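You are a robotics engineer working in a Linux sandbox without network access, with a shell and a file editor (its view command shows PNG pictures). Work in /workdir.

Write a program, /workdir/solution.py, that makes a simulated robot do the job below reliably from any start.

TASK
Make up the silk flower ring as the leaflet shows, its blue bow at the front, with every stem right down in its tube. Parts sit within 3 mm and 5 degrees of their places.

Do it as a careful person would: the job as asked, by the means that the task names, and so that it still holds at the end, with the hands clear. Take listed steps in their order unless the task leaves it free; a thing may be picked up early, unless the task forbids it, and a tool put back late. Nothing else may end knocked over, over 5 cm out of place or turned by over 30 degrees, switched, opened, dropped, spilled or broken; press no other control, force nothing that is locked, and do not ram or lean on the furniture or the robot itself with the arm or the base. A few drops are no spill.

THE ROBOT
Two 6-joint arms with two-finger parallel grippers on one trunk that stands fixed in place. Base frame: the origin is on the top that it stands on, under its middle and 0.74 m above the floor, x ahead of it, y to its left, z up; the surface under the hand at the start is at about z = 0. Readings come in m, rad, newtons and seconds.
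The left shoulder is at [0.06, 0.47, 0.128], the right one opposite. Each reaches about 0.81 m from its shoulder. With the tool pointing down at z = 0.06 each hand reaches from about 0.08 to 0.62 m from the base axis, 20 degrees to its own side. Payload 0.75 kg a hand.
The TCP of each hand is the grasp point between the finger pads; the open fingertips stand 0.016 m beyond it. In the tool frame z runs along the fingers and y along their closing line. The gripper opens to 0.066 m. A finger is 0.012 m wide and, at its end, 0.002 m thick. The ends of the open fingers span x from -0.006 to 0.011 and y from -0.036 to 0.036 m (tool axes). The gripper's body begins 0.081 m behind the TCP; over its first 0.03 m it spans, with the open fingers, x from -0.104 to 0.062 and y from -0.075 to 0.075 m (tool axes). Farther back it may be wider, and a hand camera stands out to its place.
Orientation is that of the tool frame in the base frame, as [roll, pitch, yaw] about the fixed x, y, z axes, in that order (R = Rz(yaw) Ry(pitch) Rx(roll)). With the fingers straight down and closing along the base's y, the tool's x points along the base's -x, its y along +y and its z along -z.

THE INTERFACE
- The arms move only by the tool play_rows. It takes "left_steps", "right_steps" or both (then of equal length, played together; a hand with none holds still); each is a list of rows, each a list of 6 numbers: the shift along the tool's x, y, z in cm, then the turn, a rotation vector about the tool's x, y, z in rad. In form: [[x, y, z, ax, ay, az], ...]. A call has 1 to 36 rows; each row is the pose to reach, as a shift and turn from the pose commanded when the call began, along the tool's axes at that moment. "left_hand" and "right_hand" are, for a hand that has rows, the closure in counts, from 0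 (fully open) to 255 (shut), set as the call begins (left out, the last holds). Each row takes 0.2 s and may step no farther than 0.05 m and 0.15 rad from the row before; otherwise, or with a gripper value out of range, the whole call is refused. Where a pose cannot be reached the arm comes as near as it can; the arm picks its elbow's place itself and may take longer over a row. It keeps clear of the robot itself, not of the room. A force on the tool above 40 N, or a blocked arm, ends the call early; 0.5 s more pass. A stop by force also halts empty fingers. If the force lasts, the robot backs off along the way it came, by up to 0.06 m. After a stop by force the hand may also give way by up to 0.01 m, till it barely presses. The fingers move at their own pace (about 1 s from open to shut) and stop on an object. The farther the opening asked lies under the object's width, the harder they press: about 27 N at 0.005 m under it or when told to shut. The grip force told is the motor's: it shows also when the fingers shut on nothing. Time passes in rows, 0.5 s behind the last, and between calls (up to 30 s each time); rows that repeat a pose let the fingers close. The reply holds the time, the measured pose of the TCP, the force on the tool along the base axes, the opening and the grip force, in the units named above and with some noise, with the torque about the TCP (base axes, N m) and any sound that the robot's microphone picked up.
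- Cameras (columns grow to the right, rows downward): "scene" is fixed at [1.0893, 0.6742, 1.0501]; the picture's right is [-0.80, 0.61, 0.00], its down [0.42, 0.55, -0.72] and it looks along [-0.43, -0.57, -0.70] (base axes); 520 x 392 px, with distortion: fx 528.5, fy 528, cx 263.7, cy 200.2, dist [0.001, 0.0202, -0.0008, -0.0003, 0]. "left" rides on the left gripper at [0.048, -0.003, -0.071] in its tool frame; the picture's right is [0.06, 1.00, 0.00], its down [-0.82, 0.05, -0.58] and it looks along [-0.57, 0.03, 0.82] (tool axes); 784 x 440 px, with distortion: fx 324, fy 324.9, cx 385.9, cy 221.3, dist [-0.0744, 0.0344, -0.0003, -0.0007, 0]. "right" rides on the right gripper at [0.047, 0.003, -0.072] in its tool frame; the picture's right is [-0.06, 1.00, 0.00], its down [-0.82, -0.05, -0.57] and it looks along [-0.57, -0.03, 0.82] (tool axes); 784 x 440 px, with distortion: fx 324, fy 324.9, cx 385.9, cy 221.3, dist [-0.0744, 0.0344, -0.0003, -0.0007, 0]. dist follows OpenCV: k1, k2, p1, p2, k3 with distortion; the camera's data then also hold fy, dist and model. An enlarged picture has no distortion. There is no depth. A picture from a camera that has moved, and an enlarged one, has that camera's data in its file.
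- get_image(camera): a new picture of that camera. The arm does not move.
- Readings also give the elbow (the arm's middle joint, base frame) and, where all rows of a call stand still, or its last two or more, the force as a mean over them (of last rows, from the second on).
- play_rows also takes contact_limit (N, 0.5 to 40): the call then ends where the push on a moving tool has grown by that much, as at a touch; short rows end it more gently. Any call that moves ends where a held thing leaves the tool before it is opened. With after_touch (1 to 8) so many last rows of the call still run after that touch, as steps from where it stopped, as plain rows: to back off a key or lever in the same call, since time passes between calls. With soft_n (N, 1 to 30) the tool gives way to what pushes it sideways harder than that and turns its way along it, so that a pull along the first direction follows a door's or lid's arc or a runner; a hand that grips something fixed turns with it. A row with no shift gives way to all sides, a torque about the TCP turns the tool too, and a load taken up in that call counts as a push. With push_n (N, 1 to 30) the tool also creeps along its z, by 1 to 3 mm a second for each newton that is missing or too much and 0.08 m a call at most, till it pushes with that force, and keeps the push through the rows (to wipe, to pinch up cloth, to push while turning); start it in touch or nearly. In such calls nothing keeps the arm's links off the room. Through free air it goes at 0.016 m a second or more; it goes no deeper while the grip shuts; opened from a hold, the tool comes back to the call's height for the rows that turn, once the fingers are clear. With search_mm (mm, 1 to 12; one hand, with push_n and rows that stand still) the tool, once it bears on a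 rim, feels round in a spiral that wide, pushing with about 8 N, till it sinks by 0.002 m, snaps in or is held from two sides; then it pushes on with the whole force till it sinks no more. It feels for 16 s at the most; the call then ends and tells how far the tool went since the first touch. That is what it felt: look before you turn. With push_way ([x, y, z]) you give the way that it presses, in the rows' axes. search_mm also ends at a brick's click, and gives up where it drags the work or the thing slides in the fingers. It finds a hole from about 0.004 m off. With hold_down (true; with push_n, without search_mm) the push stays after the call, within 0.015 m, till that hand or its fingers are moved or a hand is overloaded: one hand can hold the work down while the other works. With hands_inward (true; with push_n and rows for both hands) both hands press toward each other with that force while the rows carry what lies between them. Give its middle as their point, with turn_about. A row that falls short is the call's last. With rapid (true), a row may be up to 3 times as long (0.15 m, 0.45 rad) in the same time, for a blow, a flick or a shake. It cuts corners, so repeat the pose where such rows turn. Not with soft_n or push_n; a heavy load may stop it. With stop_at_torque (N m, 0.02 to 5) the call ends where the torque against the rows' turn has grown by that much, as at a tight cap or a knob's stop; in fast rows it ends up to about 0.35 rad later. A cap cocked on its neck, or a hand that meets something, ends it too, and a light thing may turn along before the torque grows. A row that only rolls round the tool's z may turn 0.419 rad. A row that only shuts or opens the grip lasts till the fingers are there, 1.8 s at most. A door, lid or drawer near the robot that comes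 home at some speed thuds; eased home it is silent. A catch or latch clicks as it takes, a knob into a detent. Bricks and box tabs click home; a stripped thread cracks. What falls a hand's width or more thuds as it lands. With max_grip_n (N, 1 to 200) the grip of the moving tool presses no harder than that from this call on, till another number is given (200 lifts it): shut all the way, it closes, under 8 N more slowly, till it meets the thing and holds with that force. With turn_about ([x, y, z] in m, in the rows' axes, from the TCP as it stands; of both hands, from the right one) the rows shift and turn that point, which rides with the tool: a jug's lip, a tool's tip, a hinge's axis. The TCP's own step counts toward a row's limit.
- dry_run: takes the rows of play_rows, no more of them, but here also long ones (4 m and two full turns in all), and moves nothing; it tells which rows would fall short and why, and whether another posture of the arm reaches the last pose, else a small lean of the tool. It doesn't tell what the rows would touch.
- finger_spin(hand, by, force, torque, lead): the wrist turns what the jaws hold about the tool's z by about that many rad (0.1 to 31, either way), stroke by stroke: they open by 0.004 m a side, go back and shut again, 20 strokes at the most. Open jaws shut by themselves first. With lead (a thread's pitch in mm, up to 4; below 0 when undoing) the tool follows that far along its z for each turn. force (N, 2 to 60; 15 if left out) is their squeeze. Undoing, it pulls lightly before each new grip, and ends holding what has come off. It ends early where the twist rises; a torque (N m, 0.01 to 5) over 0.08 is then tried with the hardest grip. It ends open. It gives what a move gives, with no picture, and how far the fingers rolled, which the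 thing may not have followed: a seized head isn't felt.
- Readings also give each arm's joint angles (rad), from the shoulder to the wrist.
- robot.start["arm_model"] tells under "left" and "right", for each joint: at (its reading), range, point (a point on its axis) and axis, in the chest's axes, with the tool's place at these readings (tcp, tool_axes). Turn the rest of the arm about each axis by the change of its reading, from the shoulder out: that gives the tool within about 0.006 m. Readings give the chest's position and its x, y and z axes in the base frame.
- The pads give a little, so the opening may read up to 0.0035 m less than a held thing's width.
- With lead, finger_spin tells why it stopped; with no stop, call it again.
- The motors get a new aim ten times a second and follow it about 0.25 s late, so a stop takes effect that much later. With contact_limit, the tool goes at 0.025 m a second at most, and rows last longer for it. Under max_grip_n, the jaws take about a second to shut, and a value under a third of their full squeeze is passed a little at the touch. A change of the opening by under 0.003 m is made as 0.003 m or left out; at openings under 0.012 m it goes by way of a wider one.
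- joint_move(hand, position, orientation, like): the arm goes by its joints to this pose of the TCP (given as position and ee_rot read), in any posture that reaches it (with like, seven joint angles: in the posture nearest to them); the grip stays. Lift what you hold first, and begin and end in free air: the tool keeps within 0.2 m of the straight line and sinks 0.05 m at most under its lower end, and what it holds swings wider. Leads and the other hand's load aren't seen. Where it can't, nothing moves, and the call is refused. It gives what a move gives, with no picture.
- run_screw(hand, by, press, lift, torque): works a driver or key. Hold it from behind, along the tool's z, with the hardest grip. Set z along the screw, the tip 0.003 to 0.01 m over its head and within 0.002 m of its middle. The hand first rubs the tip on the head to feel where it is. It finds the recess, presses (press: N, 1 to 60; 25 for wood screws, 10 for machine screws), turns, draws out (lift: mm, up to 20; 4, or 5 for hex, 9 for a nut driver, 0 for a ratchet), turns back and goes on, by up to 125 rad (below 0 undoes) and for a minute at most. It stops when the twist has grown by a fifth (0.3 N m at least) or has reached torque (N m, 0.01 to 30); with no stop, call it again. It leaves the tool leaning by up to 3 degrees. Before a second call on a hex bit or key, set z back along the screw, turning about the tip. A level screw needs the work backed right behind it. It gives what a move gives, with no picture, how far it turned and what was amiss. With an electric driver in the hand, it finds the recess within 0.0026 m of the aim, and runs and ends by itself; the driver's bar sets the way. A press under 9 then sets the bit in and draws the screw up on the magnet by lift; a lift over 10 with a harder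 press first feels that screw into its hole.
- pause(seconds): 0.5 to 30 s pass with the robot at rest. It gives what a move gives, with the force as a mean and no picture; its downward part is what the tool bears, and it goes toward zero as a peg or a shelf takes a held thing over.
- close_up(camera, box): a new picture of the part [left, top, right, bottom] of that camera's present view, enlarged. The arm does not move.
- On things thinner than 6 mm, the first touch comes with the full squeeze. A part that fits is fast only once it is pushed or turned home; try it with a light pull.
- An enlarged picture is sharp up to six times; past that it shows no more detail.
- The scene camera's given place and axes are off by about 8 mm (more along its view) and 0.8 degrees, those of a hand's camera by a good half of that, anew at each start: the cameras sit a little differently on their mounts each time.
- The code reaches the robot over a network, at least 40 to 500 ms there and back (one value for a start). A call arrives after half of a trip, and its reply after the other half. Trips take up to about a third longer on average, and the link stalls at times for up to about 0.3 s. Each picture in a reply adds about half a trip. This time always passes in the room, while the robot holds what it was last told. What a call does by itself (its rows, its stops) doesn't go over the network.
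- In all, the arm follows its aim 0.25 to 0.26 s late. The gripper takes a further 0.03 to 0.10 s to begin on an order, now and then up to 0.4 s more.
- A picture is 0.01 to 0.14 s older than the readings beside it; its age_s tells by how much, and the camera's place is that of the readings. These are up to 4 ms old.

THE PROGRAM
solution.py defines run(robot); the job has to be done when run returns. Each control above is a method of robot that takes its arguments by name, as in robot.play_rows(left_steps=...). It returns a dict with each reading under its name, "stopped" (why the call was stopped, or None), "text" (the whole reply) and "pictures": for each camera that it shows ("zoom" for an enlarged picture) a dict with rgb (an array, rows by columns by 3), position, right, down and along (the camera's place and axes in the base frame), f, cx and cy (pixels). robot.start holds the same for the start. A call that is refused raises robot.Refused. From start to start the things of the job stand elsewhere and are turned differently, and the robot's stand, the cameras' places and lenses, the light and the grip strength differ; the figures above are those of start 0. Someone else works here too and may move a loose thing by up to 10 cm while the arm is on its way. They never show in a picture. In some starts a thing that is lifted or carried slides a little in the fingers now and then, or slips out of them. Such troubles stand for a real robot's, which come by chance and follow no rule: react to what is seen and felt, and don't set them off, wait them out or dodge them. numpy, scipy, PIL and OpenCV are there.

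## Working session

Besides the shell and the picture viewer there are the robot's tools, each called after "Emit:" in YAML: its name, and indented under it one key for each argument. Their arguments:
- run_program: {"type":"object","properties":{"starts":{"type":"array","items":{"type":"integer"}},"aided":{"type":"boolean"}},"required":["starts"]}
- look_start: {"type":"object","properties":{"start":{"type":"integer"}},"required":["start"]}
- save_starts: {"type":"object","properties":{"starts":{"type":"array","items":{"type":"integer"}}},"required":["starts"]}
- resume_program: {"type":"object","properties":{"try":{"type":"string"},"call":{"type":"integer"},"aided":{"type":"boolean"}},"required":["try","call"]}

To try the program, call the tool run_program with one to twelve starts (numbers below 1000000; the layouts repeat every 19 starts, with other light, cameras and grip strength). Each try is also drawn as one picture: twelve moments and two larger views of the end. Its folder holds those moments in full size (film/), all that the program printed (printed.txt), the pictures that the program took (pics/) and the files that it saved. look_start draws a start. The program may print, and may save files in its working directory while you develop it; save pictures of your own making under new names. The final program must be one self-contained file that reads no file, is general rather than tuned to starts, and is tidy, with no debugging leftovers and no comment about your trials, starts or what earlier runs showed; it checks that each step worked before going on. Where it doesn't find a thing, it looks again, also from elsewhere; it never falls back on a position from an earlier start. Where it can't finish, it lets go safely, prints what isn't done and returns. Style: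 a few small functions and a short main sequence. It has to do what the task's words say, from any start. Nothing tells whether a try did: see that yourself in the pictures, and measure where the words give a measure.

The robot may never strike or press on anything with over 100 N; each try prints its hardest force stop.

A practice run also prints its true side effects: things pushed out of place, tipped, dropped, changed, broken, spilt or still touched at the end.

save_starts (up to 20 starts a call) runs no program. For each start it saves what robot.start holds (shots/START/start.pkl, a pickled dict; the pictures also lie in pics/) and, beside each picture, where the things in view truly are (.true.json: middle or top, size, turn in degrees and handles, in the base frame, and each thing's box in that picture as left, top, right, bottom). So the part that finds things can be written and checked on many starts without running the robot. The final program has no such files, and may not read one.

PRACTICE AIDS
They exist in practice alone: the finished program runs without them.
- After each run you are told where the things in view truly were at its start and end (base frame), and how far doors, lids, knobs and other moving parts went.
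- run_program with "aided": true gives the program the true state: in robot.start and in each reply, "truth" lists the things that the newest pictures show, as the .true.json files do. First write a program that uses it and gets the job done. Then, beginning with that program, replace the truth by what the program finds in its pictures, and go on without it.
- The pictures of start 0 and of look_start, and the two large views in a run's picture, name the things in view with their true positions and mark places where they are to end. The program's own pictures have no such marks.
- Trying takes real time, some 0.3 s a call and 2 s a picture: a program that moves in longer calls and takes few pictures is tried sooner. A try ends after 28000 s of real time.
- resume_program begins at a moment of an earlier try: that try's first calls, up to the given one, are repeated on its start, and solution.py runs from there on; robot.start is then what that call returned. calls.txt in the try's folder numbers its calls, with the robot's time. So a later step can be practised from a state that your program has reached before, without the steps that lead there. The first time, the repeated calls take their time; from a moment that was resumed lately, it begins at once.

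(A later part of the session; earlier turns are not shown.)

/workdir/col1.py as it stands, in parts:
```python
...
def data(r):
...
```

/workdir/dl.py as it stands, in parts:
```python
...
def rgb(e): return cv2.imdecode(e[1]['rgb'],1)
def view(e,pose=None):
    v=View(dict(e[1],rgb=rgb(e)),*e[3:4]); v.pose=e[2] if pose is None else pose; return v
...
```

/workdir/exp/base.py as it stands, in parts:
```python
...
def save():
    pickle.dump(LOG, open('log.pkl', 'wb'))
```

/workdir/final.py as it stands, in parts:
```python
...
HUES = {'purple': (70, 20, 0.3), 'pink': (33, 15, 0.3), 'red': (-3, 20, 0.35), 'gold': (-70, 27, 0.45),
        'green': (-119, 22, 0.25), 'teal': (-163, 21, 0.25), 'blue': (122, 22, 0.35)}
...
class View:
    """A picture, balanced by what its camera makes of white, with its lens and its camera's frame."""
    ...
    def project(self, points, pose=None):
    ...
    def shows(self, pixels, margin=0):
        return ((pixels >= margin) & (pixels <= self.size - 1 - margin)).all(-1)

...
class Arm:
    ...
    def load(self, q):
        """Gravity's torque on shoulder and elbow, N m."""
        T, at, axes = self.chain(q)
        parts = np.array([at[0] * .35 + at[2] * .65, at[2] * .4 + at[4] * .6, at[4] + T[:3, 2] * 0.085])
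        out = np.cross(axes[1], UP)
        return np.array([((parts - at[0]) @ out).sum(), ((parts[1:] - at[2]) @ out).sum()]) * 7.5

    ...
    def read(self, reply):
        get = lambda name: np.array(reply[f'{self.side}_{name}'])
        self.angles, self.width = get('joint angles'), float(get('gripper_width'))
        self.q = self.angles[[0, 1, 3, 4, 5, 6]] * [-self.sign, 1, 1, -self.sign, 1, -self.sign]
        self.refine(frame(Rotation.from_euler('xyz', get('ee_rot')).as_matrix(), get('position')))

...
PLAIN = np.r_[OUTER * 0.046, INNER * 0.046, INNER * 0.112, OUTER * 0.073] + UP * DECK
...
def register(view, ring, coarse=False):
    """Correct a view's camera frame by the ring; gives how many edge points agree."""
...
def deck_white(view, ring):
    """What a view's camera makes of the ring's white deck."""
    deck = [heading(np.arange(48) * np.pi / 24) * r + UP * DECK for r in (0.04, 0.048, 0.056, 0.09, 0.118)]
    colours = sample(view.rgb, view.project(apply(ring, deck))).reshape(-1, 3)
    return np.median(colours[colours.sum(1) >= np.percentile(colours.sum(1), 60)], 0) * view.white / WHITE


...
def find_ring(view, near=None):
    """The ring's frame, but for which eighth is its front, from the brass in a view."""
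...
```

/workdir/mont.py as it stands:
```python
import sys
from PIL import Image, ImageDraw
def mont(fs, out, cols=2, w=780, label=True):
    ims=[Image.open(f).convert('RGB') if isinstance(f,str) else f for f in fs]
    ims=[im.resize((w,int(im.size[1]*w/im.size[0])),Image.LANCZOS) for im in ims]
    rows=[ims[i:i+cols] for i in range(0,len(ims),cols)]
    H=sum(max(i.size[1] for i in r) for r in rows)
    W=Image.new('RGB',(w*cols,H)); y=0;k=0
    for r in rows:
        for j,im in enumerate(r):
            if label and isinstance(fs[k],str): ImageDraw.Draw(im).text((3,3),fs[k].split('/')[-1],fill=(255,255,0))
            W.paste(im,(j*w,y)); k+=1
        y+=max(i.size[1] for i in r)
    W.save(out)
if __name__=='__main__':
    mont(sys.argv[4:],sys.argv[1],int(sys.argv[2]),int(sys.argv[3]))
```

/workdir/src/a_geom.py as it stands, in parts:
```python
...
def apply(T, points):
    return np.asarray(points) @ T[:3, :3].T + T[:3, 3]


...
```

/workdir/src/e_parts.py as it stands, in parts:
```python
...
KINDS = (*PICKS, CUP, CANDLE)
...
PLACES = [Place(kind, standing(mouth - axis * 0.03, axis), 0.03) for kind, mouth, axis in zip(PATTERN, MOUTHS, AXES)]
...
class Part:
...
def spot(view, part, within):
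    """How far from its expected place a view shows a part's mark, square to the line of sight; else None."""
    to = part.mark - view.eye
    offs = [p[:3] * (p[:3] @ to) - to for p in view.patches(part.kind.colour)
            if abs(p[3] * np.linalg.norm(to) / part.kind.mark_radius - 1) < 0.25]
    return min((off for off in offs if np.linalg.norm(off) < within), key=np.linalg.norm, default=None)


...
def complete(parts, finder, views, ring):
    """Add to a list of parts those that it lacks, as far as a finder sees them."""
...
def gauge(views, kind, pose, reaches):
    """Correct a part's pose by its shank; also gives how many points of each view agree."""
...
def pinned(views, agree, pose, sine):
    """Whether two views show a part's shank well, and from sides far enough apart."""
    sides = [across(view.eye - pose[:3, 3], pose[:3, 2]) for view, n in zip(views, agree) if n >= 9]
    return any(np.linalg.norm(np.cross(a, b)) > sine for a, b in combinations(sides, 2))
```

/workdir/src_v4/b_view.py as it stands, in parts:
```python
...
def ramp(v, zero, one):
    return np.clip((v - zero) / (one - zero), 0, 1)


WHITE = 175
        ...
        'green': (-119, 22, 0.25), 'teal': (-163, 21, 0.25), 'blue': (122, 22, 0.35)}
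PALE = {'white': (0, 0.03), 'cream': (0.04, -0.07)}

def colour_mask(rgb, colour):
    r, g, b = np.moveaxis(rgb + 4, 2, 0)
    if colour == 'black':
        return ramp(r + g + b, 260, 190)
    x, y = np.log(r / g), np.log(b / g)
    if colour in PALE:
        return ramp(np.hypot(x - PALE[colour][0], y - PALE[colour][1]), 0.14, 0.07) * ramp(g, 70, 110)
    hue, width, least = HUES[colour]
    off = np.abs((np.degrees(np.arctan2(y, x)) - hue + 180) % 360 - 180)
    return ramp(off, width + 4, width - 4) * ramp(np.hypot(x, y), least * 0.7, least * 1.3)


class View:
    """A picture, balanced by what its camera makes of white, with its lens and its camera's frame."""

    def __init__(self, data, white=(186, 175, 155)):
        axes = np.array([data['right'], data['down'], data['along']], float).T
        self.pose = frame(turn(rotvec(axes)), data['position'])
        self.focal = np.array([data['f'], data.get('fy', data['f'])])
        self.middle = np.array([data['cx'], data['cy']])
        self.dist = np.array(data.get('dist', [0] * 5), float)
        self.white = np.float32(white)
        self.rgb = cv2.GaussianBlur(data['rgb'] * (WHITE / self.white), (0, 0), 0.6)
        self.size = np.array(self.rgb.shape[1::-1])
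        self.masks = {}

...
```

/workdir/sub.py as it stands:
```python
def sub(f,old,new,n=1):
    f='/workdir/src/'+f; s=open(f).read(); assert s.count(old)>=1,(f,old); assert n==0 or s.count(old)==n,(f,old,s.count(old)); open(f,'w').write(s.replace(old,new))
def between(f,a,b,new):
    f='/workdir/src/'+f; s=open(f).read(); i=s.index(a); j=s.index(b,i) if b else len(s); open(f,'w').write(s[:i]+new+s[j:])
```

View /workdir/runs/018_start11008/film.png

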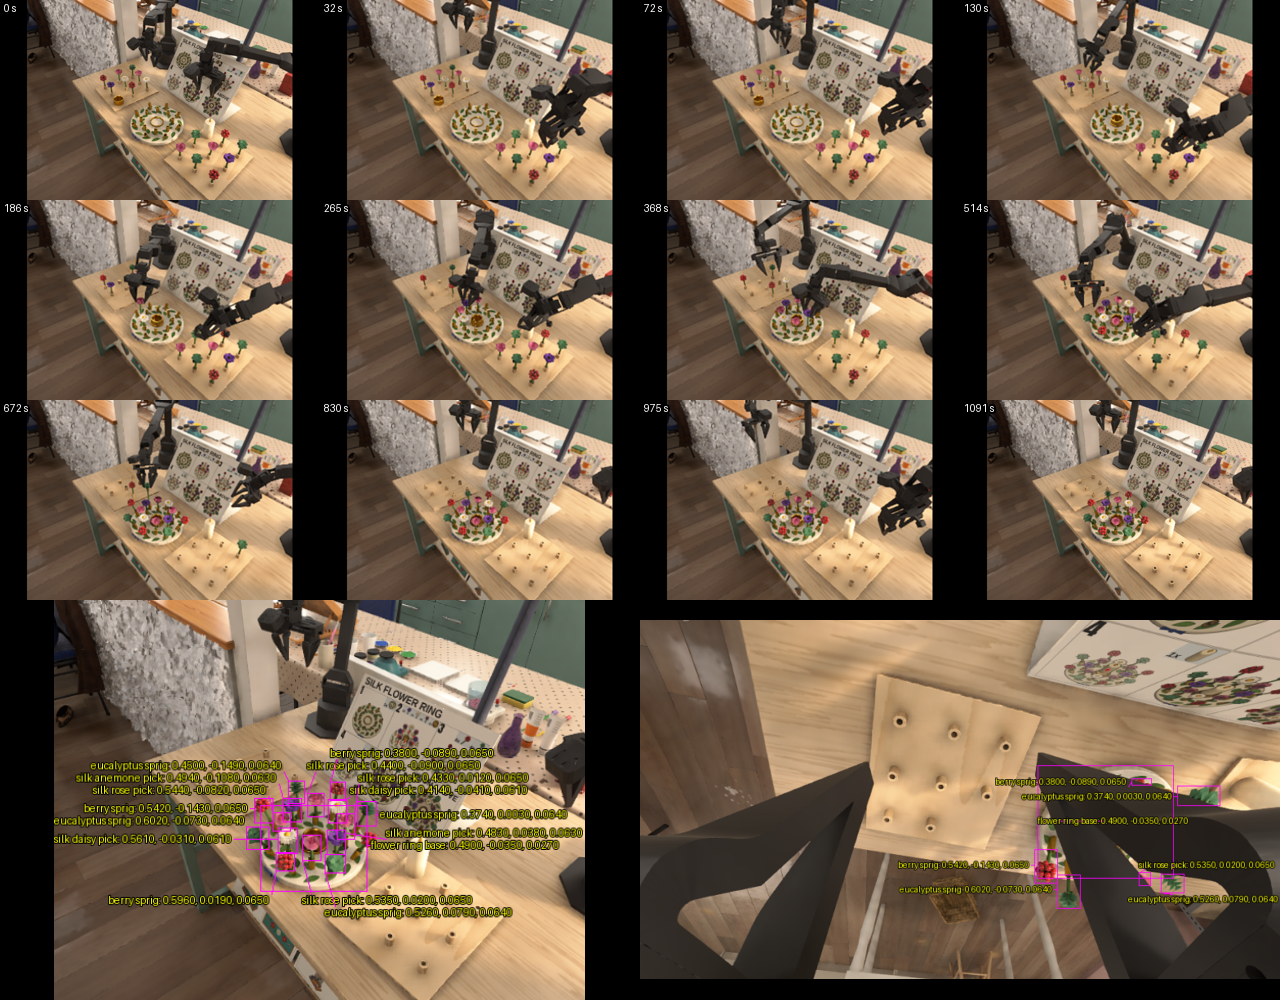

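```bash
cd /workdir; ls runs/018_start11008/pics | tail -150 | tr '\n' ' ' | cut -c1-2500; echo; sed -n 440,500p runs/018_start11008/calls.txt | cut -c1-110
```

```text
550_right.json 550_right.png 552_right.json 552_right.png 554_right.json 554_right.png 556_right.json 556_right.png 558_right.json 558_right.png 561_left.json 561_left.png 565_zoom.json 565_zoom.png 566_zoom.json 566_zoom.png 567_zoom.json 567_zoom.png 569_left.json 569_left.png 571_left.json 571_left.png 573_left.json 573_left.png 575_left.json 575_left.png 577_left.json 577_left.png 579_right.json 579_right.png 581_right.json 581_right.png 583_right.json 583_right.png 585_right.json 585_right.png 587_right.json 587_right.png 591_left.json 591_left.png 594_zoom.json 594_zoom.png 595_zoom.json 595_zoom.png 596_zoom.json 596_zoom.png 598_left.json 598_left.png 600_left.json 600_left.png 602_left.json 602_left.png 604_left.json 604_left.png 606_left.json 606_left.png 608_right.json 608_right.png 610_right.json 610_right.png 612_right.json 612_right.png 614_right.json 614_right.png 616_right.json 616_right.png 620_left.json 620_left.png 623_zoom.json 623_zoom.png 624_zoom.json 624_zoom.png 625_zoom.json 625_zoom.png 627_left.json 627_left.png 629_left.json 629_left.png 631_left.json 631_left.png 633_left.json 633_left.png 635_left.json 635_left.png 637_right.json 637_right.png 639_right.json 639_right.png 641_right.json 641_right.png 643_right.json 643_right.png 646_right.json 646_right.png 649_left.json 649_left.png 652_zoom.json 652_zoom.png 653_zoom.json 653_zoom.png 654_zoom.json 654_zoom.png 656_left.json 656_left.png 658_left.json 658_left.png 660_left.json 660_left.png 662_left.json 662_left.png 664_left.json 664_left.png 666_right.json 666_right.png 668_right.json 668_right.png 670_right.json 670_right.png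 672_right.json 672_right.png 675_right.json 675_right.png 678_left.json 678_left.png 681_zoom.json 681_zoom.png 682_zoom.json 682_zoom.png 683_zoom.json 683_zoom.png 685_left.json 685_left.png 687_left.json 687_left.png 689_left.json 689_left.png 691_left.json 691_left.png 693_left.json 693_left.png 695_right.json 695_right.png 697_right.json 697_right.png 699_right.json 699_right.png 701_right.json 701_right.png 703_right.json 703_right.png 

440 706.9 s close_up
441 709.4 s play_rows
442 709.5 s get_image
443 709.6 s close_up
444 711.7 s play_rows
445 713.3 s play_rows
446 714.9 s play_rows
447 716.4 s play_rows
448 718.6 s play_rows
449 718.7 s get_image
450 718.9 s close_up
451 721.3 s play_rows
452 722.9 s play_rows
453 725.1 s play_rows
454 725.2 s get_image
455 725.3 s close_up
456 728.4 s play_rows
457 731.4 s play_rows
458 731.5 s get_image
459 733.8 s play_rows
460 735.3 s play_rows
461 736.9 s play_rows
462 738.5 s play_rows
463 742.2 s play_rows
464 744.2 s play_rows
465 744.3 s close_up
466 747.5 s play_rows
467 747.6 s get_image
468 747.7 s close_up
469 750.2 s play_rows
470 750.3 s get_image
471 750.4 s close_up
472 752.7 s play_rows
473 755.4 s play_rows
474 755.5 s get_image
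475 755.6 s close_up
476 758.1 s play_rows
477 760.5 s play_rows
478 762.7 s play_rows
479 762.8 s get_image
480 762.9 s close_up
481 767.3 s play_rows
482 769.7 s play_rows
483 769.7 s get_image
484 773.2 s play_rows
485 776.8 s play_rows
486 776.9 s close_up
487 777.0 s close_up
488 777.1 s close_up
489 780.3 s play_rows
490 780.4 s get_image
491 784.0 s play_rows
492 784.1 s get_image
493 786.9 s play_rows
494 787.0 s get_image
495 790.8 s play_rows
496 790.9 s get_image
497 796.1 s play_rows
498 796.2 s get_image
499 799.0 s play_rows
500 799.2 s get_image
```

```bash
cd /workdir; python3 - <<'EOF'
import cv2,numpy as np
d='runs/018_start11008/pics/'
a=cv2.imread(d+'561_left.png'); b=cv2.imread(d+'678_left.png')
cv2.imwrite('v/m.png',np.vstack([a,b]))
EOF
grep -h "shank" runs/01[57]_start*/notes.txt | wc -l; for f in runs/01[57]_start*/notes.txt; do grep -A3 "JOB 17" $f | grep shank | cut -c1-100; done
```

```text
267
[1050]    shank [25] [-0.33  0.02 -0.  ] None
[908]    shank [25] [-0.35 -0.57  0.  ] [-0.87 -0.15 -0.79]
[961]    shank [24] [-0.05 -0.05 -0.  ] None
[1020]    shank [25] [0.23 0.28 0.  ] None
[963]    shank [25] [ 0.19  0.27 -0.  ] [ 0.14  0.33 -0.17]
[949]    shank [25] [0.01 0.05 0.  ] [-0.2   0.42 -0.64]
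[1008]    shank [24] [-0.66 -0.32 -0.  ] None
[964]    shank [25] [-0.34 -0.11  0.  ] None
[1072]    shank [25] [-0.45 -0.7   0.  ] [-1.17 -0.28 -0.96]
[966]    shank [25] [0.   0.25 0.  ] None
[968]    shank [25] [0.08 0.08 0.  ] None
[975]    shank [25] [-0.65 -0.59  0.  ] [-1.29 -0.12 -1.21]
[962]    shank [25] [-0.42 -0.53  0.  ] [-0.34 -0.78  0.32]
[967]    shank [25] [-0.02 -0.01 -0.  ] None
```

View /workdir/v/m.png

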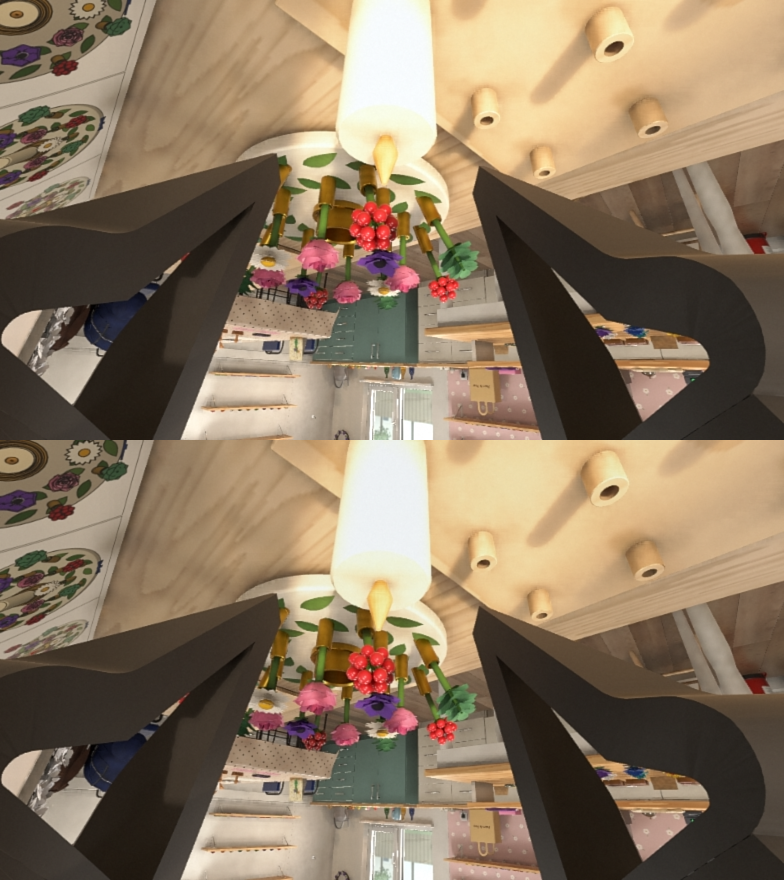

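```bash
cd /workdir; cat dl.py; cat rp.py | head -40; python3 - <<'EOF'
import cv2,numpy as np,json
d='runs/018_start11008/pics/'
a=cv2.imread(d+'561_left.png')[...,::-1]
print(a[60,335:440:6]); print(a[:140:12,390])
EOF
```

```text
import glob, pickle, sys, os
import numpy as np, cv2
from PIL import Image
from mont import mont
np.set_printoptions(precision=2, suppress=True, linewidth=220)
exec(''.join(open(f).read() for f in sorted(glob.glob('/workdir/src/[a-z]_*.py'))))
def rundir(k):
    return sorted(glob.glob('/workdir/runs/*'))[k] if isinstance(k,int) else glob.glob(f'/workdir/runs/{k}*')[0]
def load(k=-1): return pickle.load(open(rundir(k)+'/log.pkl','rb'))
def rgb(e): return cv2.imdecode(e[1]['rgb'],1)
def view(e,pose=None):
    v=View(dict(e[1],rgb=rgb(e)),*e[3:4]); v.pose=e[2] if pose is None else pose; return v
def views(L): return [i for i,e in enumerate(L) if e[0]=='view']
def pil(e,text=None):
    im=rgb(e) if isinstance(e,tuple) else np.ascontiguousarray(e).astype(np.uint8)
    if text is not None: cv2.putText(im,str(text),(4,18),0,0.6,(255,255,0),2)
    return Image.fromarray(im)
def dots(im,u,col=(255,0,255),k=1,r=1):
    for a in np.reshape(u,(-1,2)):
        if np.abs(a).max()<5000: cv2.circle(im,(int(round(a[0]*k+(k-1)/2)),int(round(a[1]*k+(k-1)/2))),r,col,-1)
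def note(*a): pass
def keep(*a,**k): pass
from dl import *
class Run:
    """replay helper for logs without whites"""
    def __init__(s,r):
        s.L=L=load(r); s.name=r; s.looks=[(i,e[1]) for i,e in enumerate(L) if e[0]=='look']
        s.side={l['id']:l['side'] for i,l in s.looks}; s.pose={l['id']:l['pose'] for i,l in s.looks}
        sc=[l['id'] for i,l in s.looks if l['side']=='scene']
        full,close=view(L[sc[0]]),view(L[sc[1]]); ring=find_ring(close,find_ring(full)); s.ring=ring
        s.white={'scene':deck_white(view(L[sc[1]],s.pose[sc[2]]),ring)}
        for side in ('left','right'):
            i=[l['id'] for _,l in s.looks if l['side']==side][1]; v=view(L[i],s.pose[i]); register(v,ring,True); s.white[side]=deck_white(v,ring)
    def v(s,i,pose=None):
        e=s.L[i]; v=View(dict(e[1],rgb=rgb(e)),s.white[s.side[i]]); v.pose=s.pose[i] if pose is None else pose; v.id=i; return v
    def between(s,a,b): return [s.v(l['id']) for i,l in s.looks if a<=i<b]
[[176 142 104]
 [183 151 113]
 [249 246 210]
 [248 252 237]
 [249 252 250]
 [248 251 252]
 [248 251 253]
 [248 252 253]
 [248 251 253]
 [246 250 253]
 [249 252 255]
 [248 252 254]
 [247 251 252]
 [247 251 252]
 [246 251 253]
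 [248 251 251]
 [252 250 233]
 [241 204 148]]
[[246 250 248]
 [247 251 252]
 [247 250 252]
 [249 252 254]
 [248 251 254]
 [247 251 253]
 [247 251 252]
 [247 251 253]
 [248 252 254]
 [247 251 231]
 [248 251 224]
 [248 224 174]]
```

```bash
cd /workdir; python3 - <<'EOF'
import pickle,glob,numpy as np,cv2
for f in sorted(glob.glob('runs/01[57]_start*/log.pkl')):
    L=pickle.load(open(f,'rb'))
    W={}
    for e in L:
        if e[0]=='look': W[e[1]['side']]=L[e[1]['id']][3]
    ap=[e[1] for e in L if e[0]=='approach' and e[1]['kind']=='candle'][-1]
    im=cv2.imdecode(L[ap['id']][1]['rgb'],1)
    print(f[5:-8],{k[0]:np.round(v).astype(int).tolist() for k,v in W.items()}, im[60,390])
EOF
```

```text
015_start1008 {'s': [174, 156, 132], 'l': [148, 135, 116], 'r': [170, 156, 133]} [183 160 123]
015_start4002 {'s': [189, 175, 151], 'l': [211, 196, 165], 'r': [202, 181, 150]} [244 218 165]
015_start5004 {'s': [222, 205, 183], 'l': [216, 194, 166], 'r': [238, 221, 196]} [251 217 170]
015_start7013 {'s': [142, 136, 121], 'l': [179, 165, 147], 'r': [152, 149, 133]} [195 170 137]
015_start8015 {'s': [182, 173, 157], 'l': [161, 143, 125], 'r': [170, 158, 138]} [183 155 124]
015_start9017 {'s': [186, 183, 172], 'l': [193, 185, 171], 'r': [239, 230, 208]} [255 238 200]
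017_start10003 {'s': [172, 156, 136], 'l': [180, 174, 158], 'r': [193, 183, 165]} [217 198 163]
017_start11001 {'s': [174, 161, 145], 'l': [175, 160, 144], 'r': [192, 185, 171]} [205 180 144]
017_start11002 {'s': [158, 153, 142], 'l': [161, 164, 155], 'r': [179, 175, 153]} [158 151 132]
017_start11003 {'s': [207, 184, 155], 'l': [203, 182, 153], 'r': [250, 234, 197]} [229 201 157]
017_start11004 {'s': [173, 158, 141], 'l': [188, 181, 168], 'r': [188, 177, 163]} [210 191 160]
017_start11005 {'s': [172, 162, 147], 'l': [201, 170, 146], 'r': [195, 170, 148]} [227 180 138]
017_start11006 {'s': [175, 164, 143], 'l': [184, 176, 157], 'r': [236, 226, 195]} [224 204 166]
017_start7013 {'s': [142, 136, 121], 'l': [180, 166, 147], 'r': [165, 161, 144]} [211 185 150]
```

```bash
cd /workdir; python3 - <<'EOF'
from dl import *
for r in ['017_start11003','015_start9017']:
    L=load(r); ring=[e[1] for e in L if e[0]=='setup'][0]['ring']
    for side in ('left','right','scene'):
        o=[]
        for e in L:
            if e[0]=='look' and e[1]['side']==side:
                v=view(L[e[1]['id']],e[1]['pose'])
                if v.shows(v.project(apply(ring,PLAIN))).mean()>0.8: o.append(int(deck_white(v,ring)[1]))
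        print(r,side,o)
EOF
```

```text
017_start11003 left [163, 192, 170, 174, 181, 168, 177, 176, 170, 170, 164, 157, 180, 144, 144, 154, 150, 156, 152, 153, 151, 148, 163, 153, 159, 165, 147, 166, 161, 138, 165, 157, 154, 161, 155, 149, 161, 149, 144, 140, 145, 151, 145, 137, 123, 131, 148, 150, 84, 152, 149, 136, 137, 164, 167, 160, 151, 41, 147, 141, 139, 129, 141, 156, 145, 133, 154, 143]
017_start11003 right [213, 240, 229, 233, 232, 226, 228, 199, 223, 202, 115, 220, 233, 208, 218, 187, 196, 198, 175, 187, 188, 185, 191, 183, 182, 203, 182, 203, 178, 189, 189, 179, 185, 172, 173, 181, 206, 193, 193, 192, 192, 182, 173, 186, 185, 191, 183, 171, 189, 177, 189, 158, 160, 169, 163, 204, 199, 167, 176, 182]
017_start11003 scene [170, 182, 172, 173, 163, 169, 165, 163, 159, 163, 163, 161, 158, 159, 152, 151, 158, 156, 152, 149, 146, 146, 153, 152, 152, 159, 160]
015_start9017 left [174, 206, 212, 199, 205, 214, 203, 191, 217, 196, 172, 186, 195, 190, 169, 171, 197, 199, 190, 184, 176, 181, 178, 191, 183, 192, 189, 188, 192, 169, 54, 181, 175, 177, 194, 174, 170, 167, 166, 173, 185, 204, 182, 166, 171, 169, 188, 181, 50, 186, 179, 180, 165, 149, 168, 181, 181, 183, 53, 168, 183, 173, 168, 155, 198, 177, 152, 185, 162]
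015_start9017 right [226, 202, 208, 208, 209, 204, 191, 197, 218, 154, 175, 91, 174, 179, 189, 186, 185, 185, 165, 185, 167, 160, 178, 167, 168, 184, 173, 162, 181, 156, 166, 168, 151, 158, 163, 163, 159, 178, 172, 180, 183, 150, 154, 157, 158, 149, 163, 167, 152, 157, 149, 140, 155, 152, 149, 156, 147, 183, 157, 162, 149, 153]
015_start9017 scene [172, 183, 179, 166, 172, 174, 168, 163, 168, 165, 164, 151, 162, 165, 157, 159, 161, 159, 143, 158, 156, 154, 154, 139, 154]
```

Emit:
save_starts:
  starts: [11008,30001,30002,30003,30004,30005,30006,30007,30008,30009,30010,30011,30012,30013,30014,30015,30016,30017,30018,30019]

```text
shots/11008: start.pkl, pics/000_scene.true.json, pics/000_right.true.json, pics/000_left.true.json
shots/30001: start.pkl, pics/000_scene.true.json, pics/000_right.true.json, pics/000_left.true.json
shots/30002: start.pkl, pics/000_scene.true.json, pics/000_right.true.json, pics/000_left.true.json
shots/30003: start.pkl, pics/000_scene.true.json, pics/000_right.true.json, pics/000_left.true.json
shots/30004: start.pkl, pics/000_scene.true.json, pics/000_right.true.json, pics/000_left.true.json
shots/30005: start.pkl, pics/000_scene.true.json, pics/000_right.true.json, pics/000_left.true.json
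shots/30006: start.pkl, pics/000_scene.true.json, pics/000_right.true.json, pics/000_left.true.json
shots/30007: start.pkl, pics/000_scene.true.json, pics/000_right.true.json, pics/000_left.true.json
shots/30008: start.pkl, pics/000_scene.true.json, pics/000_right.true.json, pics/000_left.true.json
shots/30009: start.pkl, pics/000_scene.true.json, pics/000_right.true.json, pics/000_left.true.json
shots/30010: start.pkl, pics/000_scene.true.json, pics/000_right.true.json, pics/000_left.true.json
shots/30011: start.pkl, pics/000_scene.true.json, pics/000_right.true.json, pics/000_left.true.json
shots/30012: start.pkl, pics/000_scene.true.json, pics/000_right.true.json, pics/000_left.true.json
shots/30013: start.pkl, pics/000_scene.true.json, pics/000_right.true.json, pics/000_left.true.json
shots/30014: start.pkl, pics/000_scene.true.json, pics/000_right.true.json, pics/000_left.true.json
shots/30015: start.pkl, pics/000_scene.true.json, pics/000_right.true.json, pics/000_left.true.json
shots/30016: start.pkl, pics/000_scene.true.json, pics/000_right.true.json, pics/000_left.true.json
shots/30017: start.pkl, pics/000_scene.true.json, pics/000_right.true.json, pics/000_left.true.json
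shots/30018: start.pkl, pics/000_scene.true.json, pics/000_right.true.json, pics/000_left.true.json
shots/30019: start.pkl, pics/000_scene.true.json, pics/000_right.true.json, pics/000_left.true.json
```

```bash
cd /workdir; python3 - <<'EOF'
from dl import *
ims=[]
for k in [11008]+list(range(30001,30020)):
    S=pickle.load(open(f'shots/{k}/start.pkl','rb'))['pictures']
    o=[]
    for c in ('scene','left','right'):
        a=S[c]['rgb']; o.append((np.round(a.reshape(-1,3).mean(0)).astype(int).tolist(), int((a.max(2)>244).mean()*100), a.reshape(-1,3).max(0).tolist()))
    print(k,o)
    ims.append(cv2.resize(S['left']['rgb'],(320,180),interpolation=cv2.INTER_AREA))
Image.fromarray(np.vstack([np.hstack(ims[i:i+4]) for i in range(0,20,4)])).save('v/m.png')
EOF
```

```text
11008 [([135, 116, 93], 2, [255, 255, 248]), ([126, 106, 81], 1, [255, 251, 241]), ([150, 119, 88], 10, [255, 255, 255])]
30001 [([118, 97, 78], 0, [255, 250, 245]), ([110, 90, 68], 0, [255, 248, 171]), ([117, 94, 70], 0, [255, 255, 229])]
30002 [([118, 104, 87], 0, [255, 255, 255]), ([111, 99, 75], 0, [255, 255, 224]), ([126, 113, 92], 0, [255, 255, 247])]
30003 [([130, 117, 99], 1, [255, 255, 255]), ([121, 109, 88], 0, [255, 251, 197]), ([130, 116, 96], 0, [255, 255, 230])]
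30004 [([127, 120, 114], 0, [242, 235, 247]), ([149, 134, 115], 3, [255, 255, 247]), ([129, 114, 96], 0, [255, 245, 227])]
30005 [([132, 110, 90], 1, [255, 255, 252]), ([96, 85, 69], 0, [242, 212, 181]), ([128, 111, 90], 0, [255, 255, 209])]
30006 [([150, 141, 126], 5, [255, 255, 255]), ([110, 103, 87], 0, [213, 211, 195]), ([137, 126, 107], 0, [255, 255, 240])]
30007 [([136, 124, 109], 0, [255, 255, 255]), ([123, 108, 94], 0, [255, 254, 254]), ([129, 114, 96], 0, [255, 254, 234])]
30008 [([134, 116, 93], 0, [255, 248, 240]), ([125, 107, 80], 0, [255, 254, 212]), ([144, 122, 91], 0, [255, 255, 236])]
30009 [([123, 105, 89], 1, [255, 255, 255]), ([127, 107, 88], 0, [255, 240, 226]), ([117, 100, 83], 0, [255, 251, 201])]
30010 [([117, 103, 85], 0, [252, 247, 239]), ([125, 113, 91], 0, [245, 240, 206]), ([117, 103, 83], 0, [255, 243, 203])]
30011 [([133, 115, 96], 0, [255, 255, 255]), ([118, 97, 76], 0, [255, 231, 178]), ([131, 115, 94], 0, [255, 254, 245])]
30012 [([149, 131, 112], 1, [255, 250, 248]), ([142, 127, 104], 1, [255, 255, 243]), ([141, 124, 103], 0, [255, 255, 230])]
30013 [([116, 99, 80], 0, [255, 248, 235]), ([105, 89, 69], 0, [246, 215, 169]), ([107, 96, 75], 0, [255, 255, 212])]
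30014 [([127, 104, 84], 0, [255, 255, 255]), ([131, 102, 76], 0, [255, 255, 232]), ([106, 86, 62], 0, [255, 236, 205])]
30015 [([122, 124, 113], 0, [249, 255, 255]), ([121, 106, 84], 0, [255, 249, 198]), ([119, 102, 80], 0, [255, 253, 199])]
30016 [([141, 120, 96], 3, [255, 255, 250]), ([133, 114, 89], 0, [255, 255, 213]), ([131, 109, 85], 0, [255, 252, 202])]
30017 [([120, 107, 89], 0, [255, 255, 252]), ([119, 105, 82], 0, [255, 255, 211]), ([116, 103, 84], 0, [255, 236, 208])]
30018 [([135, 126, 110], 2, [255, 255, 255]), ([105, 99, 82], 0, [241, 231, 197]), ([128, 116, 96], 0, [255, 255, 226])]
30019 [([133, 115, 95], 1, [255, 255, 255]), ([119, 103, 83], 0, [255, 239, 233]), ([128, 103, 82], 0, [255, 241, 229])]
```

View /workdir/v/m.png

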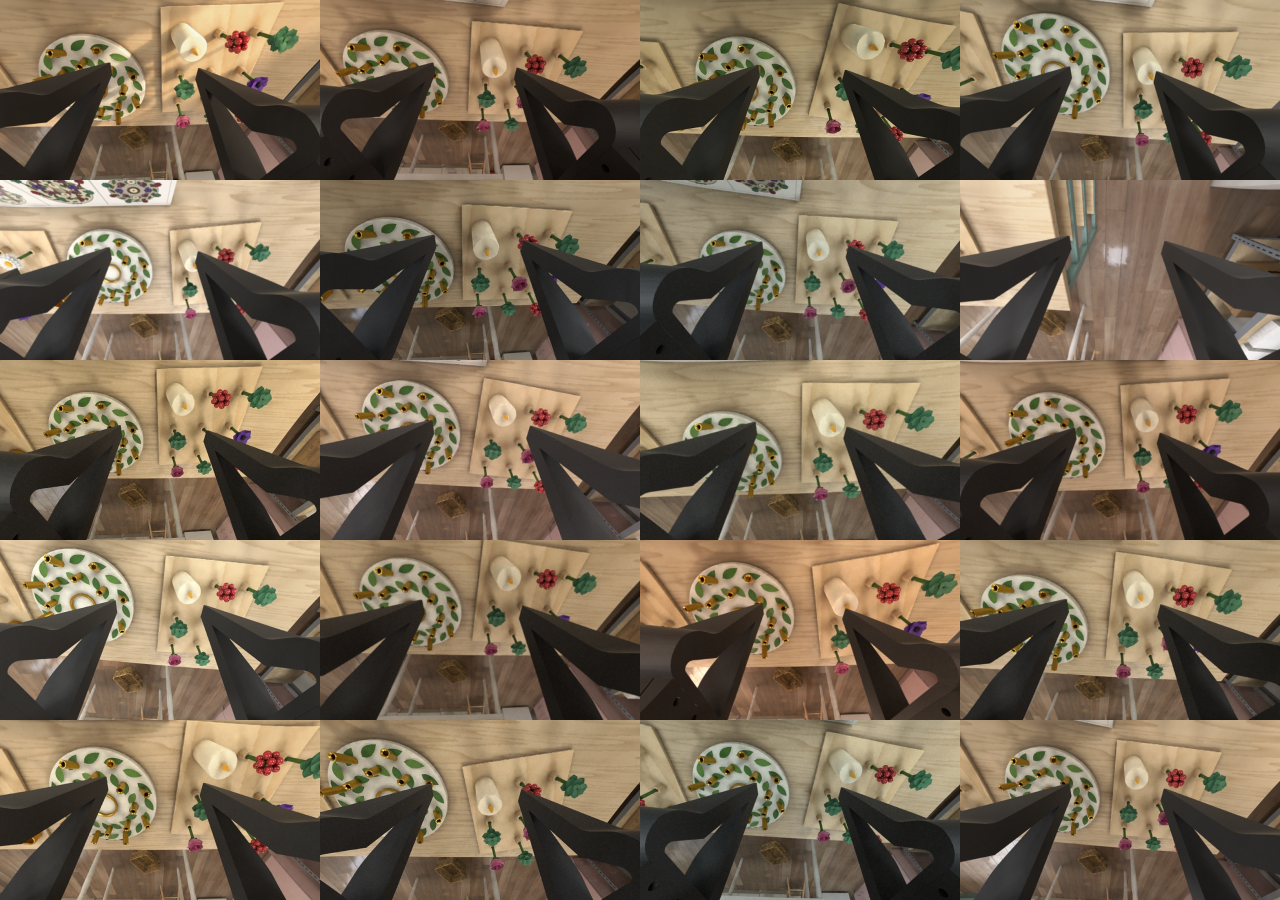

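```bash
cd /workdir; cat > gain.py <<'EOF'
import sys
from dl import *
def gv(L,i,pose,g,cast=(1,1,1)):
    e=L[i]; a=np.minimum(rgb(e)*g*np.array(cast),250).astype(np.uint8)
    v=View(dict(e[1],rgb=a),np.minimum(e[3]*g,250) if ADAPT else e[3]); v.pose=pose; return v
K={k.name:k for k in KINDS}
ADAPT=False
def test(r,gs):
    L=load(r); S=[e[1] for e in L if e[0]=='setup'][0]; ring=S['ring']
    base={}
    for g,cast in gs:
        bad=[]; res={}
        parts=complete([],upright,[gv(L,i,p,g,cast) for i,p in zip(S['ids'],S['poses'])],ring)
        if len(parts)!=18: bad.append(('parts',[k.name for k in KINDS if sum(p.kind is k for p in parts)!=sum(p.kind is k for p in PLACES)]))
        for n,e in enumerate(L):
            if e[0]=='approach':
                a=e[1]; v=gv(L,a['id'],a['vpose'],g,cast); k=K[a['kind']]
                off=spot(v,Part(k,a['pose']),0.016); pose,ag=gauge([v],k,a['pose'],(0.012,0.005))
                if off is None and ag[0]<8: bad.append(('appr',n,k.name))
            if e[0]=='gauge' and (n%3==0 or e[1]['kind'].startswith('candle')):
                a=e[1]; k=K[a['kind']]; vs=[gv(L,i,p,g,cast) for i,p in zip(a['ids'],a['poses'])]
                pose,ag=gauge(vs,k,a['pose'],(0.03,0.006) if a['tag']>0.01 else (0.006,0.004))
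                res[n]=(pose,ag,pinned(vs,ag,pose,0.3))
                if n in base and base[n][2]:
                    d=np.linalg.norm((pose-base[n][0])[:3,3])*1000
                    if not res[n][2] or d>1.0: bad.append((n,k.name[:9],ag,base[n][1],round(d,1)))
        if not base: base=res
        print(r,g,cast,len(res),bad,flush=True)
if __name__=='__main__':
    for r in sys.argv[1:]: test(r,[(1,(1,1,1)),(1.3,(1,1,1)),(1.6,(1,1,1)),(0.65,(1,1,1)),(1,(1.1,1,0.88)),(1,(0.92,1,1.12))])
EOF
(python3 gain.py 017_start11003 > o1.txt & python3 gain.py 015_start4002 > o2.txt; wait); cut -c1-600 o1.txt o2.txt
```

```text
017_start11003 1 (1, 1, 1) 23 []
017_start11003 1.3 (1, 1, 1) 23 [(135, 'candle cu', [20, 8], [19, 10], np.float64(0.3)), ('appr', 965, 'candle')]
017_start11003 1.6 (1, 1, 1) 23 [('parts', ['candle']), ('appr', 965, 'candle'), (980, 'candle', [9, 0], [23, 21], np.float64(0.3)), (988, 'candle', [0, 6], [23, 22], np.float64(0.3))]
017_start11003 0.65 (1, 1, 1) 23 [(999, 'candle', [23, 11], [25, 13], np.float64(1.5))]
017_start11003 1 (1.1, 1, 0.88) 23 [('parts', ['rose', 'eucalyptus sprig']), (117, 'candle cu', [17, 17], [21, 16], np.float64(1.5)), (135, 'candle cu', [23, 4], [19, 10], np.float64(0.5)), ('appr', 381, 'rose'), ('appr', 965, 'candle'), (980, 'candle', [0, 0], [23, 21], np.float64(0.1)), (988, 'candle', [0, 0], [23, 22], np.float64(0.2)), (999, 'candle', [0, 0], [25, 13], np.float64(0.3))]
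017_start11003 1 (0.92, 1, 1.12) 23 [('appr', 965, 'candle'), (980, 'candle', [0, 2], [23, 21], np.float64(0.1)), (988, 'candle', [0, 18], [23, 22], np.float64(0.1)), (999, 'candle', [7, 13], [25, 13], np.float64(1.0))]
015_start4002 1 (1, 1, 1) 22 []
015_start4002 1.3 (1, 1, 1) 22 []
015_start4002 1.6 (1, 1, 1) 22 [(921, 'candle', [0, 21], [25, 25], np.float64(0.4)), (929, 'candle', [0, 23], [25, 20], np.float64(0.1)), (941, 'candle', [3, 15], [25, 10], np.float64(0.5))]
015_start4002 0.65 (1, 1, 1) 22 []
015_start4002 1 (1.1, 1, 0.88) 22 [('parts', ['rose', 'eucalyptus sprig']), ('appr', 907, 'candle'), (921, 'candle', [0, 0], [25, 25], np.float64(0.4)), (929, 'candle', [0, 0], [25, 20], np.float64(0.1)), (941, 'candle', [0, 0], [25, 10], np.float64(0.1))]
015_start4002 1 (0.92, 1, 1.12) 22 []
```

```bash
cd /workdir; python3 - <<'EOF'
from sub import *
sub('b_view.py',"PALE = {'white': (0, 0.03), 'cream': (0.04, -0.07)}","# Middle and radius in that plane.\nPALE = {'white': (0, 0.03, 0.07), 'cream': (0.04, -0.07, 0.17)}")
sub('b_view.py',"        return ramp(np.hypot(x - PALE[colour][0], y - PALE[colour][1]), 0.14, 0.07) * ramp(g, 70, 110)\n",
"        x0, y0, radius = PALE[colour]\n        return ramp(np.hypot(x - x0, y - y0), 2 * radius, radius) * ramp(g, 70, 110)\n")
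sub('b_view.py',"class View:\n",'''def balanced(rgb, white):
    """A picture with this colour made grey; a channel that is burnt out counts as bright as the brightest."""
    even, burnt = rgb * (WHITE / white), ramp(np.float32(rgb), 236, 246)
    return cv2.GaussianBlur(even + burnt * (even.max(2, keepdims=True) - even), (0, 0), 0.6)


class View:
''')
sub('b_view.py',"self.rgb = cv2.GaussianBlur(data['rgb'] * (WHITE / self.white), (0, 0), 0.6)","self.rgb = balanced(data['rgb'], self.white)")
EOF
(python3 gain.py 017_start11003 015_start5004 > o1.txt & python3 gain.py 015_start4002 015_start7013 > o2.txt; wait); sed 's/np.float64//g' o1.txt o2.txt | cut -c1-400; head -c 700 shots/30001/pics/000_scene.true.json
```

```text
017_start11003 1 (1, 1, 1) 23 []
017_start11003 1.3 (1, 1, 1) 23 []
017_start11003 1.6 (1, 1, 1) 23 []
017_start11003 0.65 (1, 1, 1) 23 [(999, 'candle', [23, 11], [25, 14], (1.5))]
017_start11003 1 (1.1, 1, 0.88) 23 [('parts', ['rose', 'eucalyptus sprig']), (117, 'candle cu', [18, 17], [21, 16], (1.7)), (135, 'candle cu', [22, 4], [21, 12], (0.5)), ('appr', 381, 'rose')]
017_start11003 1 (0.92, 1, 1.12) 23 []
015_start5004 1 (1, 1, 1) 26 []
015_start5004 1.3 (1, 1, 1) 26 []
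015_start5004 1.6 (1, 1, 1) 26 []
015_start5004 0.65 (1, 1, 1) 26 []
015_start5004 1 (1.1, 1, 0.88) 26 [('parts', ['rose', 'eucalyptus sprig'])]
015_start5004 1 (0.92, 1, 1.12) 26 []
015_start4002 1 (1, 1, 1) 22 []
015_start4002 1.3 (1, 1, 1) 22 []
015_start4002 1.6 (1, 1, 1) 22 []
015_start4002 0.65 (1, 1, 1) 22 []
015_start4002 1 (1.1, 1, 0.88) 22 [('parts', ['rose', 'eucalyptus sprig']), (133, 'candle cu', [14, 7], [15, 17], (0.6))]
015_start4002 1 (0.92, 1, 1.12) 22 []
015_start7013 1 (1, 1, 1) 23 []
015_start7013 1.3 (1, 1, 1) 23 []
015_start7013 1.6 (1, 1, 1) 23 []
015_start7013 0.65 (1, 1, 1) 23 []
015_start7013 1 (1.1, 1, 0.88) 23 [('parts', ['rose', 'eucalyptus sprig']), (111, 'candle cu', [16, 16], [20, 14], (1.5)), (129, 'candle cu', [16, 7], [18, 9], (0.3))]
015_start7013 1 (0.92, 1, 1.12) 23 []
{"time_s": 0.0, "things": [{"name": "flower ring base", "centre": [0.487, -0.066, 0.027], "size": [0.25, 0.255, 0.054], "yaw": 92.0, "tilt": 0, "foot_top_z": [0.0, 0.054], "box": [218, 203, 314, 267]}, {"name": "silk daisy pick", "centre": [0.482, -0.346, 0.05], "size": [0.044, 0.044, 0.082], "yaw": 86.0, "tilt": 3, "foot_top_z": [0.008, 0.092], "box": [201, 169, 216, 190]}, {"name": "silk rose pick", "centre": [0.565, 0.156, 0.054], "size": [0.038, 0.038, 0.09], "yaw": 90.0, "tilt": 3, "foot_top_z": [0.008, 0.101], "box": [289, 258, 307, 286]}, {"name": "silk anemone pick", "centre": [0.471, 0.31, 0.052], "size": [0.042, 0.042, 0.085], "yaw": 90.0, "tilt": 3, "foot_top_z": [0.008, 0.095], "
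```

```bash
cd /workdir; cat > hue.py <<'EOF'
from dl import *
import json
C={'silk rose pick':'pink','eucalyptus sprig':'teal','berry sprig':'red','silk anemone pick':'purple'}
def one(k):
    S=pickle.load(open(f'shots/{k}/start.pkl','rb')); T=json.load(open(f'shots/{k}/pics/000_scene.true.json'))['things']
    v=View(S['pictures']['scene']); ring=find_ring(v)
    if ring is None: return None
    register(v,ring,True); w=deck_white(v,ring); pose=v.pose
    v=View(S['pictures']['scene'],w); out={}
    r,g,b=np.moveaxis(v.rgb+4,2,0); x,y=np.log(r/g),np.log(b/g)
    for t in T:
        if t['name'] in C:
            c=C[t['name']]; l,tp,rr,bt=t['box']; u=(l+rr)//2; vv=tp+(rr-l)//2-1; s=(slice(vv-3,vv+4),slice(u-3,u+4))
            if v.rgb[s].size==0: continue
            xx,yy=np.median(x[s]),np.median(y[s])
            if np.median(v.rgb[s].sum(2))<130: continue
            h=(np.degrees(np.arctan2(yy,xx))-HUES[c][0]+180)%360-180
            if abs(h)<45 and np.hypot(xx,yy)>0.2: out.setdefault(c,[]).append(h)
    return w,out
ks=sys.argv[1:] or sorted(os.listdir('shots'),key=int)
for k in ks:
    o=one(k)
    if o is None: print(k,'no ring'); continue
    print(k,o[0].astype(int),' '.join(f"{c}:{int(min(h))}/{int(np.median(h))}/{int(max(h))}" for c,h in o[1].items()))
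EOF
python3 hue.py
```

```text
0 [157 154 141] pink:-3/-2/-2 purple:-3/-3/-2 teal:5/6/10 red:3/5/7
1 [145 134 119] pink:-3/-3/-2 purple:-6/-5/-4 teal:5/11/16 red:2/6/7
2 [182 175 164] pink:-1/-1/0 purple:0/0/0 teal:3/6/10 red:3/8/8
3 [229 207 185] pink:-6/-6/-4 purple:-5/-4/-4 teal:9/11/14 red:3/5/6
4 [209 203 179] pink:-8/-5/-1 purple:-6/-4/-2 teal:7/7/30 red:0/0/5
5 [161 152 129] pink:-4/-3/-2 purple:-4/-3/-2 teal:5/8/17 red:3/4/7
6 [204 195 174] pink:-8/-5/-5 purple:-7/-4/-2 teal:6/14/21 red:6/7/10
7 [147 147 138] pink:-7/-5/-3 purple:-4/-3/-1 teal:7/7/8 red:2/3/6
8 [157 149 131] pink:-7/-3/-1 purple:-3/-3/-3 teal:10/10/13 red:4/4/6
9 [150 147 133] pink:-6/-2/-1 purple:-4/-3/-2 teal:8/10/12 red:4/4/7
10 [156 147 134] pink:-4/-2/-2 purple:-3/-3/-2 teal:8/9/15 red:-2/3/5
11 [208 195 172] pink:-6/-4/-3 purple:-5/-4/-4 teal:8/11/12 red:1/4/8
12 [171 165 145] pink:-6/-5/-4 purple:-5/-4/-3 teal:8/13/15 red:-2/4/4
13 [169 160 138] pink:1/2/3 purple:0/0/0 teal:4/7/9 red:-2/6/8
14 [167 157 139] pink:-7/-4/-3 purple:-5/-5/-5 teal:9/12/13 red:2/4/7
15 [179 170 152] pink:-5/-2/-2 purple:-2/-2/-2 teal:8/10/11 red:4/6/7
16 [144 136 121] pink:-8/-6/-4 purple:-7/-5/-4 teal:9/12/15 red:0/1/3
17 [180 170 145] pink:-5/-2/-2 purple:-4/-3/-2 teal:9/12/14 red:4/5/9
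18 [165 158 139] pink:-8/-5/-3 purple:-3/-3/-3 teal:8/9/26 red:0/3/4
11008 [208 186 155] pink:-3/-3/-2 purple:-4/-2/-1 teal:5/10/11 red:0/5/7
30001 [167 149 123] pink:-3/-2/-1 purple:-5/-4/-2 teal:8/11/19 red:0/1/4
30002 [168 162 143] pink:-6/-4/-4 purple:-4/-3/-2 teal:5/7/16 red:3/4/8
30003 [185 182 164] pink:-4/-3/-2 purple:-3/-2/-1 teal:7/7/11 red:3/3/8
30004 [179 178 176] pink:-4/-2/-1 purple:-2/-1/-1 teal:6/9/10 red:6/6/7
30005 [181 161 138] pink:-3/0/0 purple:-1/-1/-1 teal:0/4/8 red:3/8/10
30006 [197 195 177] pink:-6/-2/-1 purple:-4/-3/-2 teal:8/10/20 red:2/3/5
30007 [190 185 170] pink:-4/-3/-2 purple:-3/-3/-3 teal:8/11/16 red:4/5/6
30008 [196 184 154] pink:-3/-2/-2 purple:-4/-3/-2 teal:5/7/14 red:3/5/8
30009 [172 161 144] pink:-4/-3/-2 purple:-4/-3/-2 teal:8/9/12 red:5/6/6
30010 [161 154 135] pink:-4/-3/-2 purple:-4/-3/-2 teal:9/11/12 red:3/4/7
30011 [195 186 165] pink:-6/-4/-3 purple:-4/-4/-3 teal:7/11/13 red:3/4/6
30012 [193 182 162] pink:-5/-4/-2 purple:-3/-3/-3 teal:7/8/12 red:3/3/6
30013 [166 156 135] pink:-4/-4/-3 purple:-4/-3/-3 teal:7/9/17 red:-1/1/6
30014 [165 150 127] pink:-6/-4/-3 purple:-3/-3/-3 teal:8/9/18 red:2/3/6
30015 [166 182 173] pink:-2/-1/-1 purple:-1/0/0 teal:4/4/10 red:6/6/8
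30016 [192 175 147] pink:-2/-2/-1 purple:-3/-3/-3 teal:6/7/12 red:3/5/6
30017 [160 155 135] pink:-3/-2/-1 purple:-2/-1/-1 teal:4/5/10 red:3/7/7
30018 [196 198 180] pink:-3/-1/-1 purple:-2/-2/-1 teal:5/5/12 red:3/4/7
30019 [192 182 163] pink:-6/-4/-3 purple:-4/-3/-3 teal:7/10/11 red:3/4/8
```

```bash
cd /workdir; grep -n "joint_move" runs/018_start11007/calls.txt; n=$(grep "joint_move" runs/018_start11007/calls.txt | tail -1 | cut -d' ' -f1); sed -n "$((n-12)),$((n+8))p" runs/018_start11007/calls.txt; ls runs/018_start11007/pics | head -3; sed -n 8,18p runs/017_start11002/notes.txt | cut -c1-200; python3 -c "
import re
for f in ['018_start11007']:
    print(open('runs/'+f+'/calls.txt').read()[:300])"
```

```text
1:1 0.8 s joint_move
2:2 1.7 s joint_move
487:487 791.6 s joint_move
475 767.8 s play_rows
476 769.4 s play_rows
477 771.6 s play_rows
478 771.7 s get_image
479 771.8 s close_up
480 775.2 s play_rows
481 781.4 s play_rows
482 781.5 s get_image
483 784.0 s play_rows
484 785.5 s play_rows
485 788.7 s play_rows
486 790.8 s play_rows
487 791.6 s joint_move
488 794.0 s play_rows
489 796.2 s play_rows
490 799.6 s play_rows
491 803.2 s play_rows
492 803.3 s close_up
493 803.4 s close_up
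494 803.5 s close_up
495 806.8 s play_rows
000_left.json
000_left.png
000_right.json
[95] calibrated right 4 7
[96] parts 18
[96] JOB 16 16 candle cup right 10 9.56 [ 586.99 -255.98    9.26]
[96]    worth 0.67
[102]    shank [31] [-0.85  0.87  2.21] [ 0.32 -0.48  0.28]
[104]    width 52.8 [ -1.65   2.35  -3.15 -11.6   -6.72   2.78]
[104] STOP play_rows stopped in row 5 (right hand): the held thing left the tool; the commanded pose is now the measured one
[108] TROUBLE stopped in row 5 (right hand): the held thing left the tool; the commanded pose is now the measured one
[113]    track [-0.05  0.04  0.  ] -0.46
[160]    shown [ 0  0  0  0 17  0  0  0  0  0  0  0  0  0  0  0 20 22]
[160] parts 18
1 0.8 s joint_move
2 1.7 s joint_move
3 4.9 s play_rows
4 7.7 s play_rows
5 7.8 s get_image
6 9.3 s close_up
7 9.8 s get_image
8 10.4 s close_up
9 10.5 s close_up
10 13.9 s play_rows
11 14.0 s get_image
12 17.3 s play_rows
13 17.4 s get_image
14 21.5 s play_rows
15 21.6 s get_image
16 25.0 s play_ro
```

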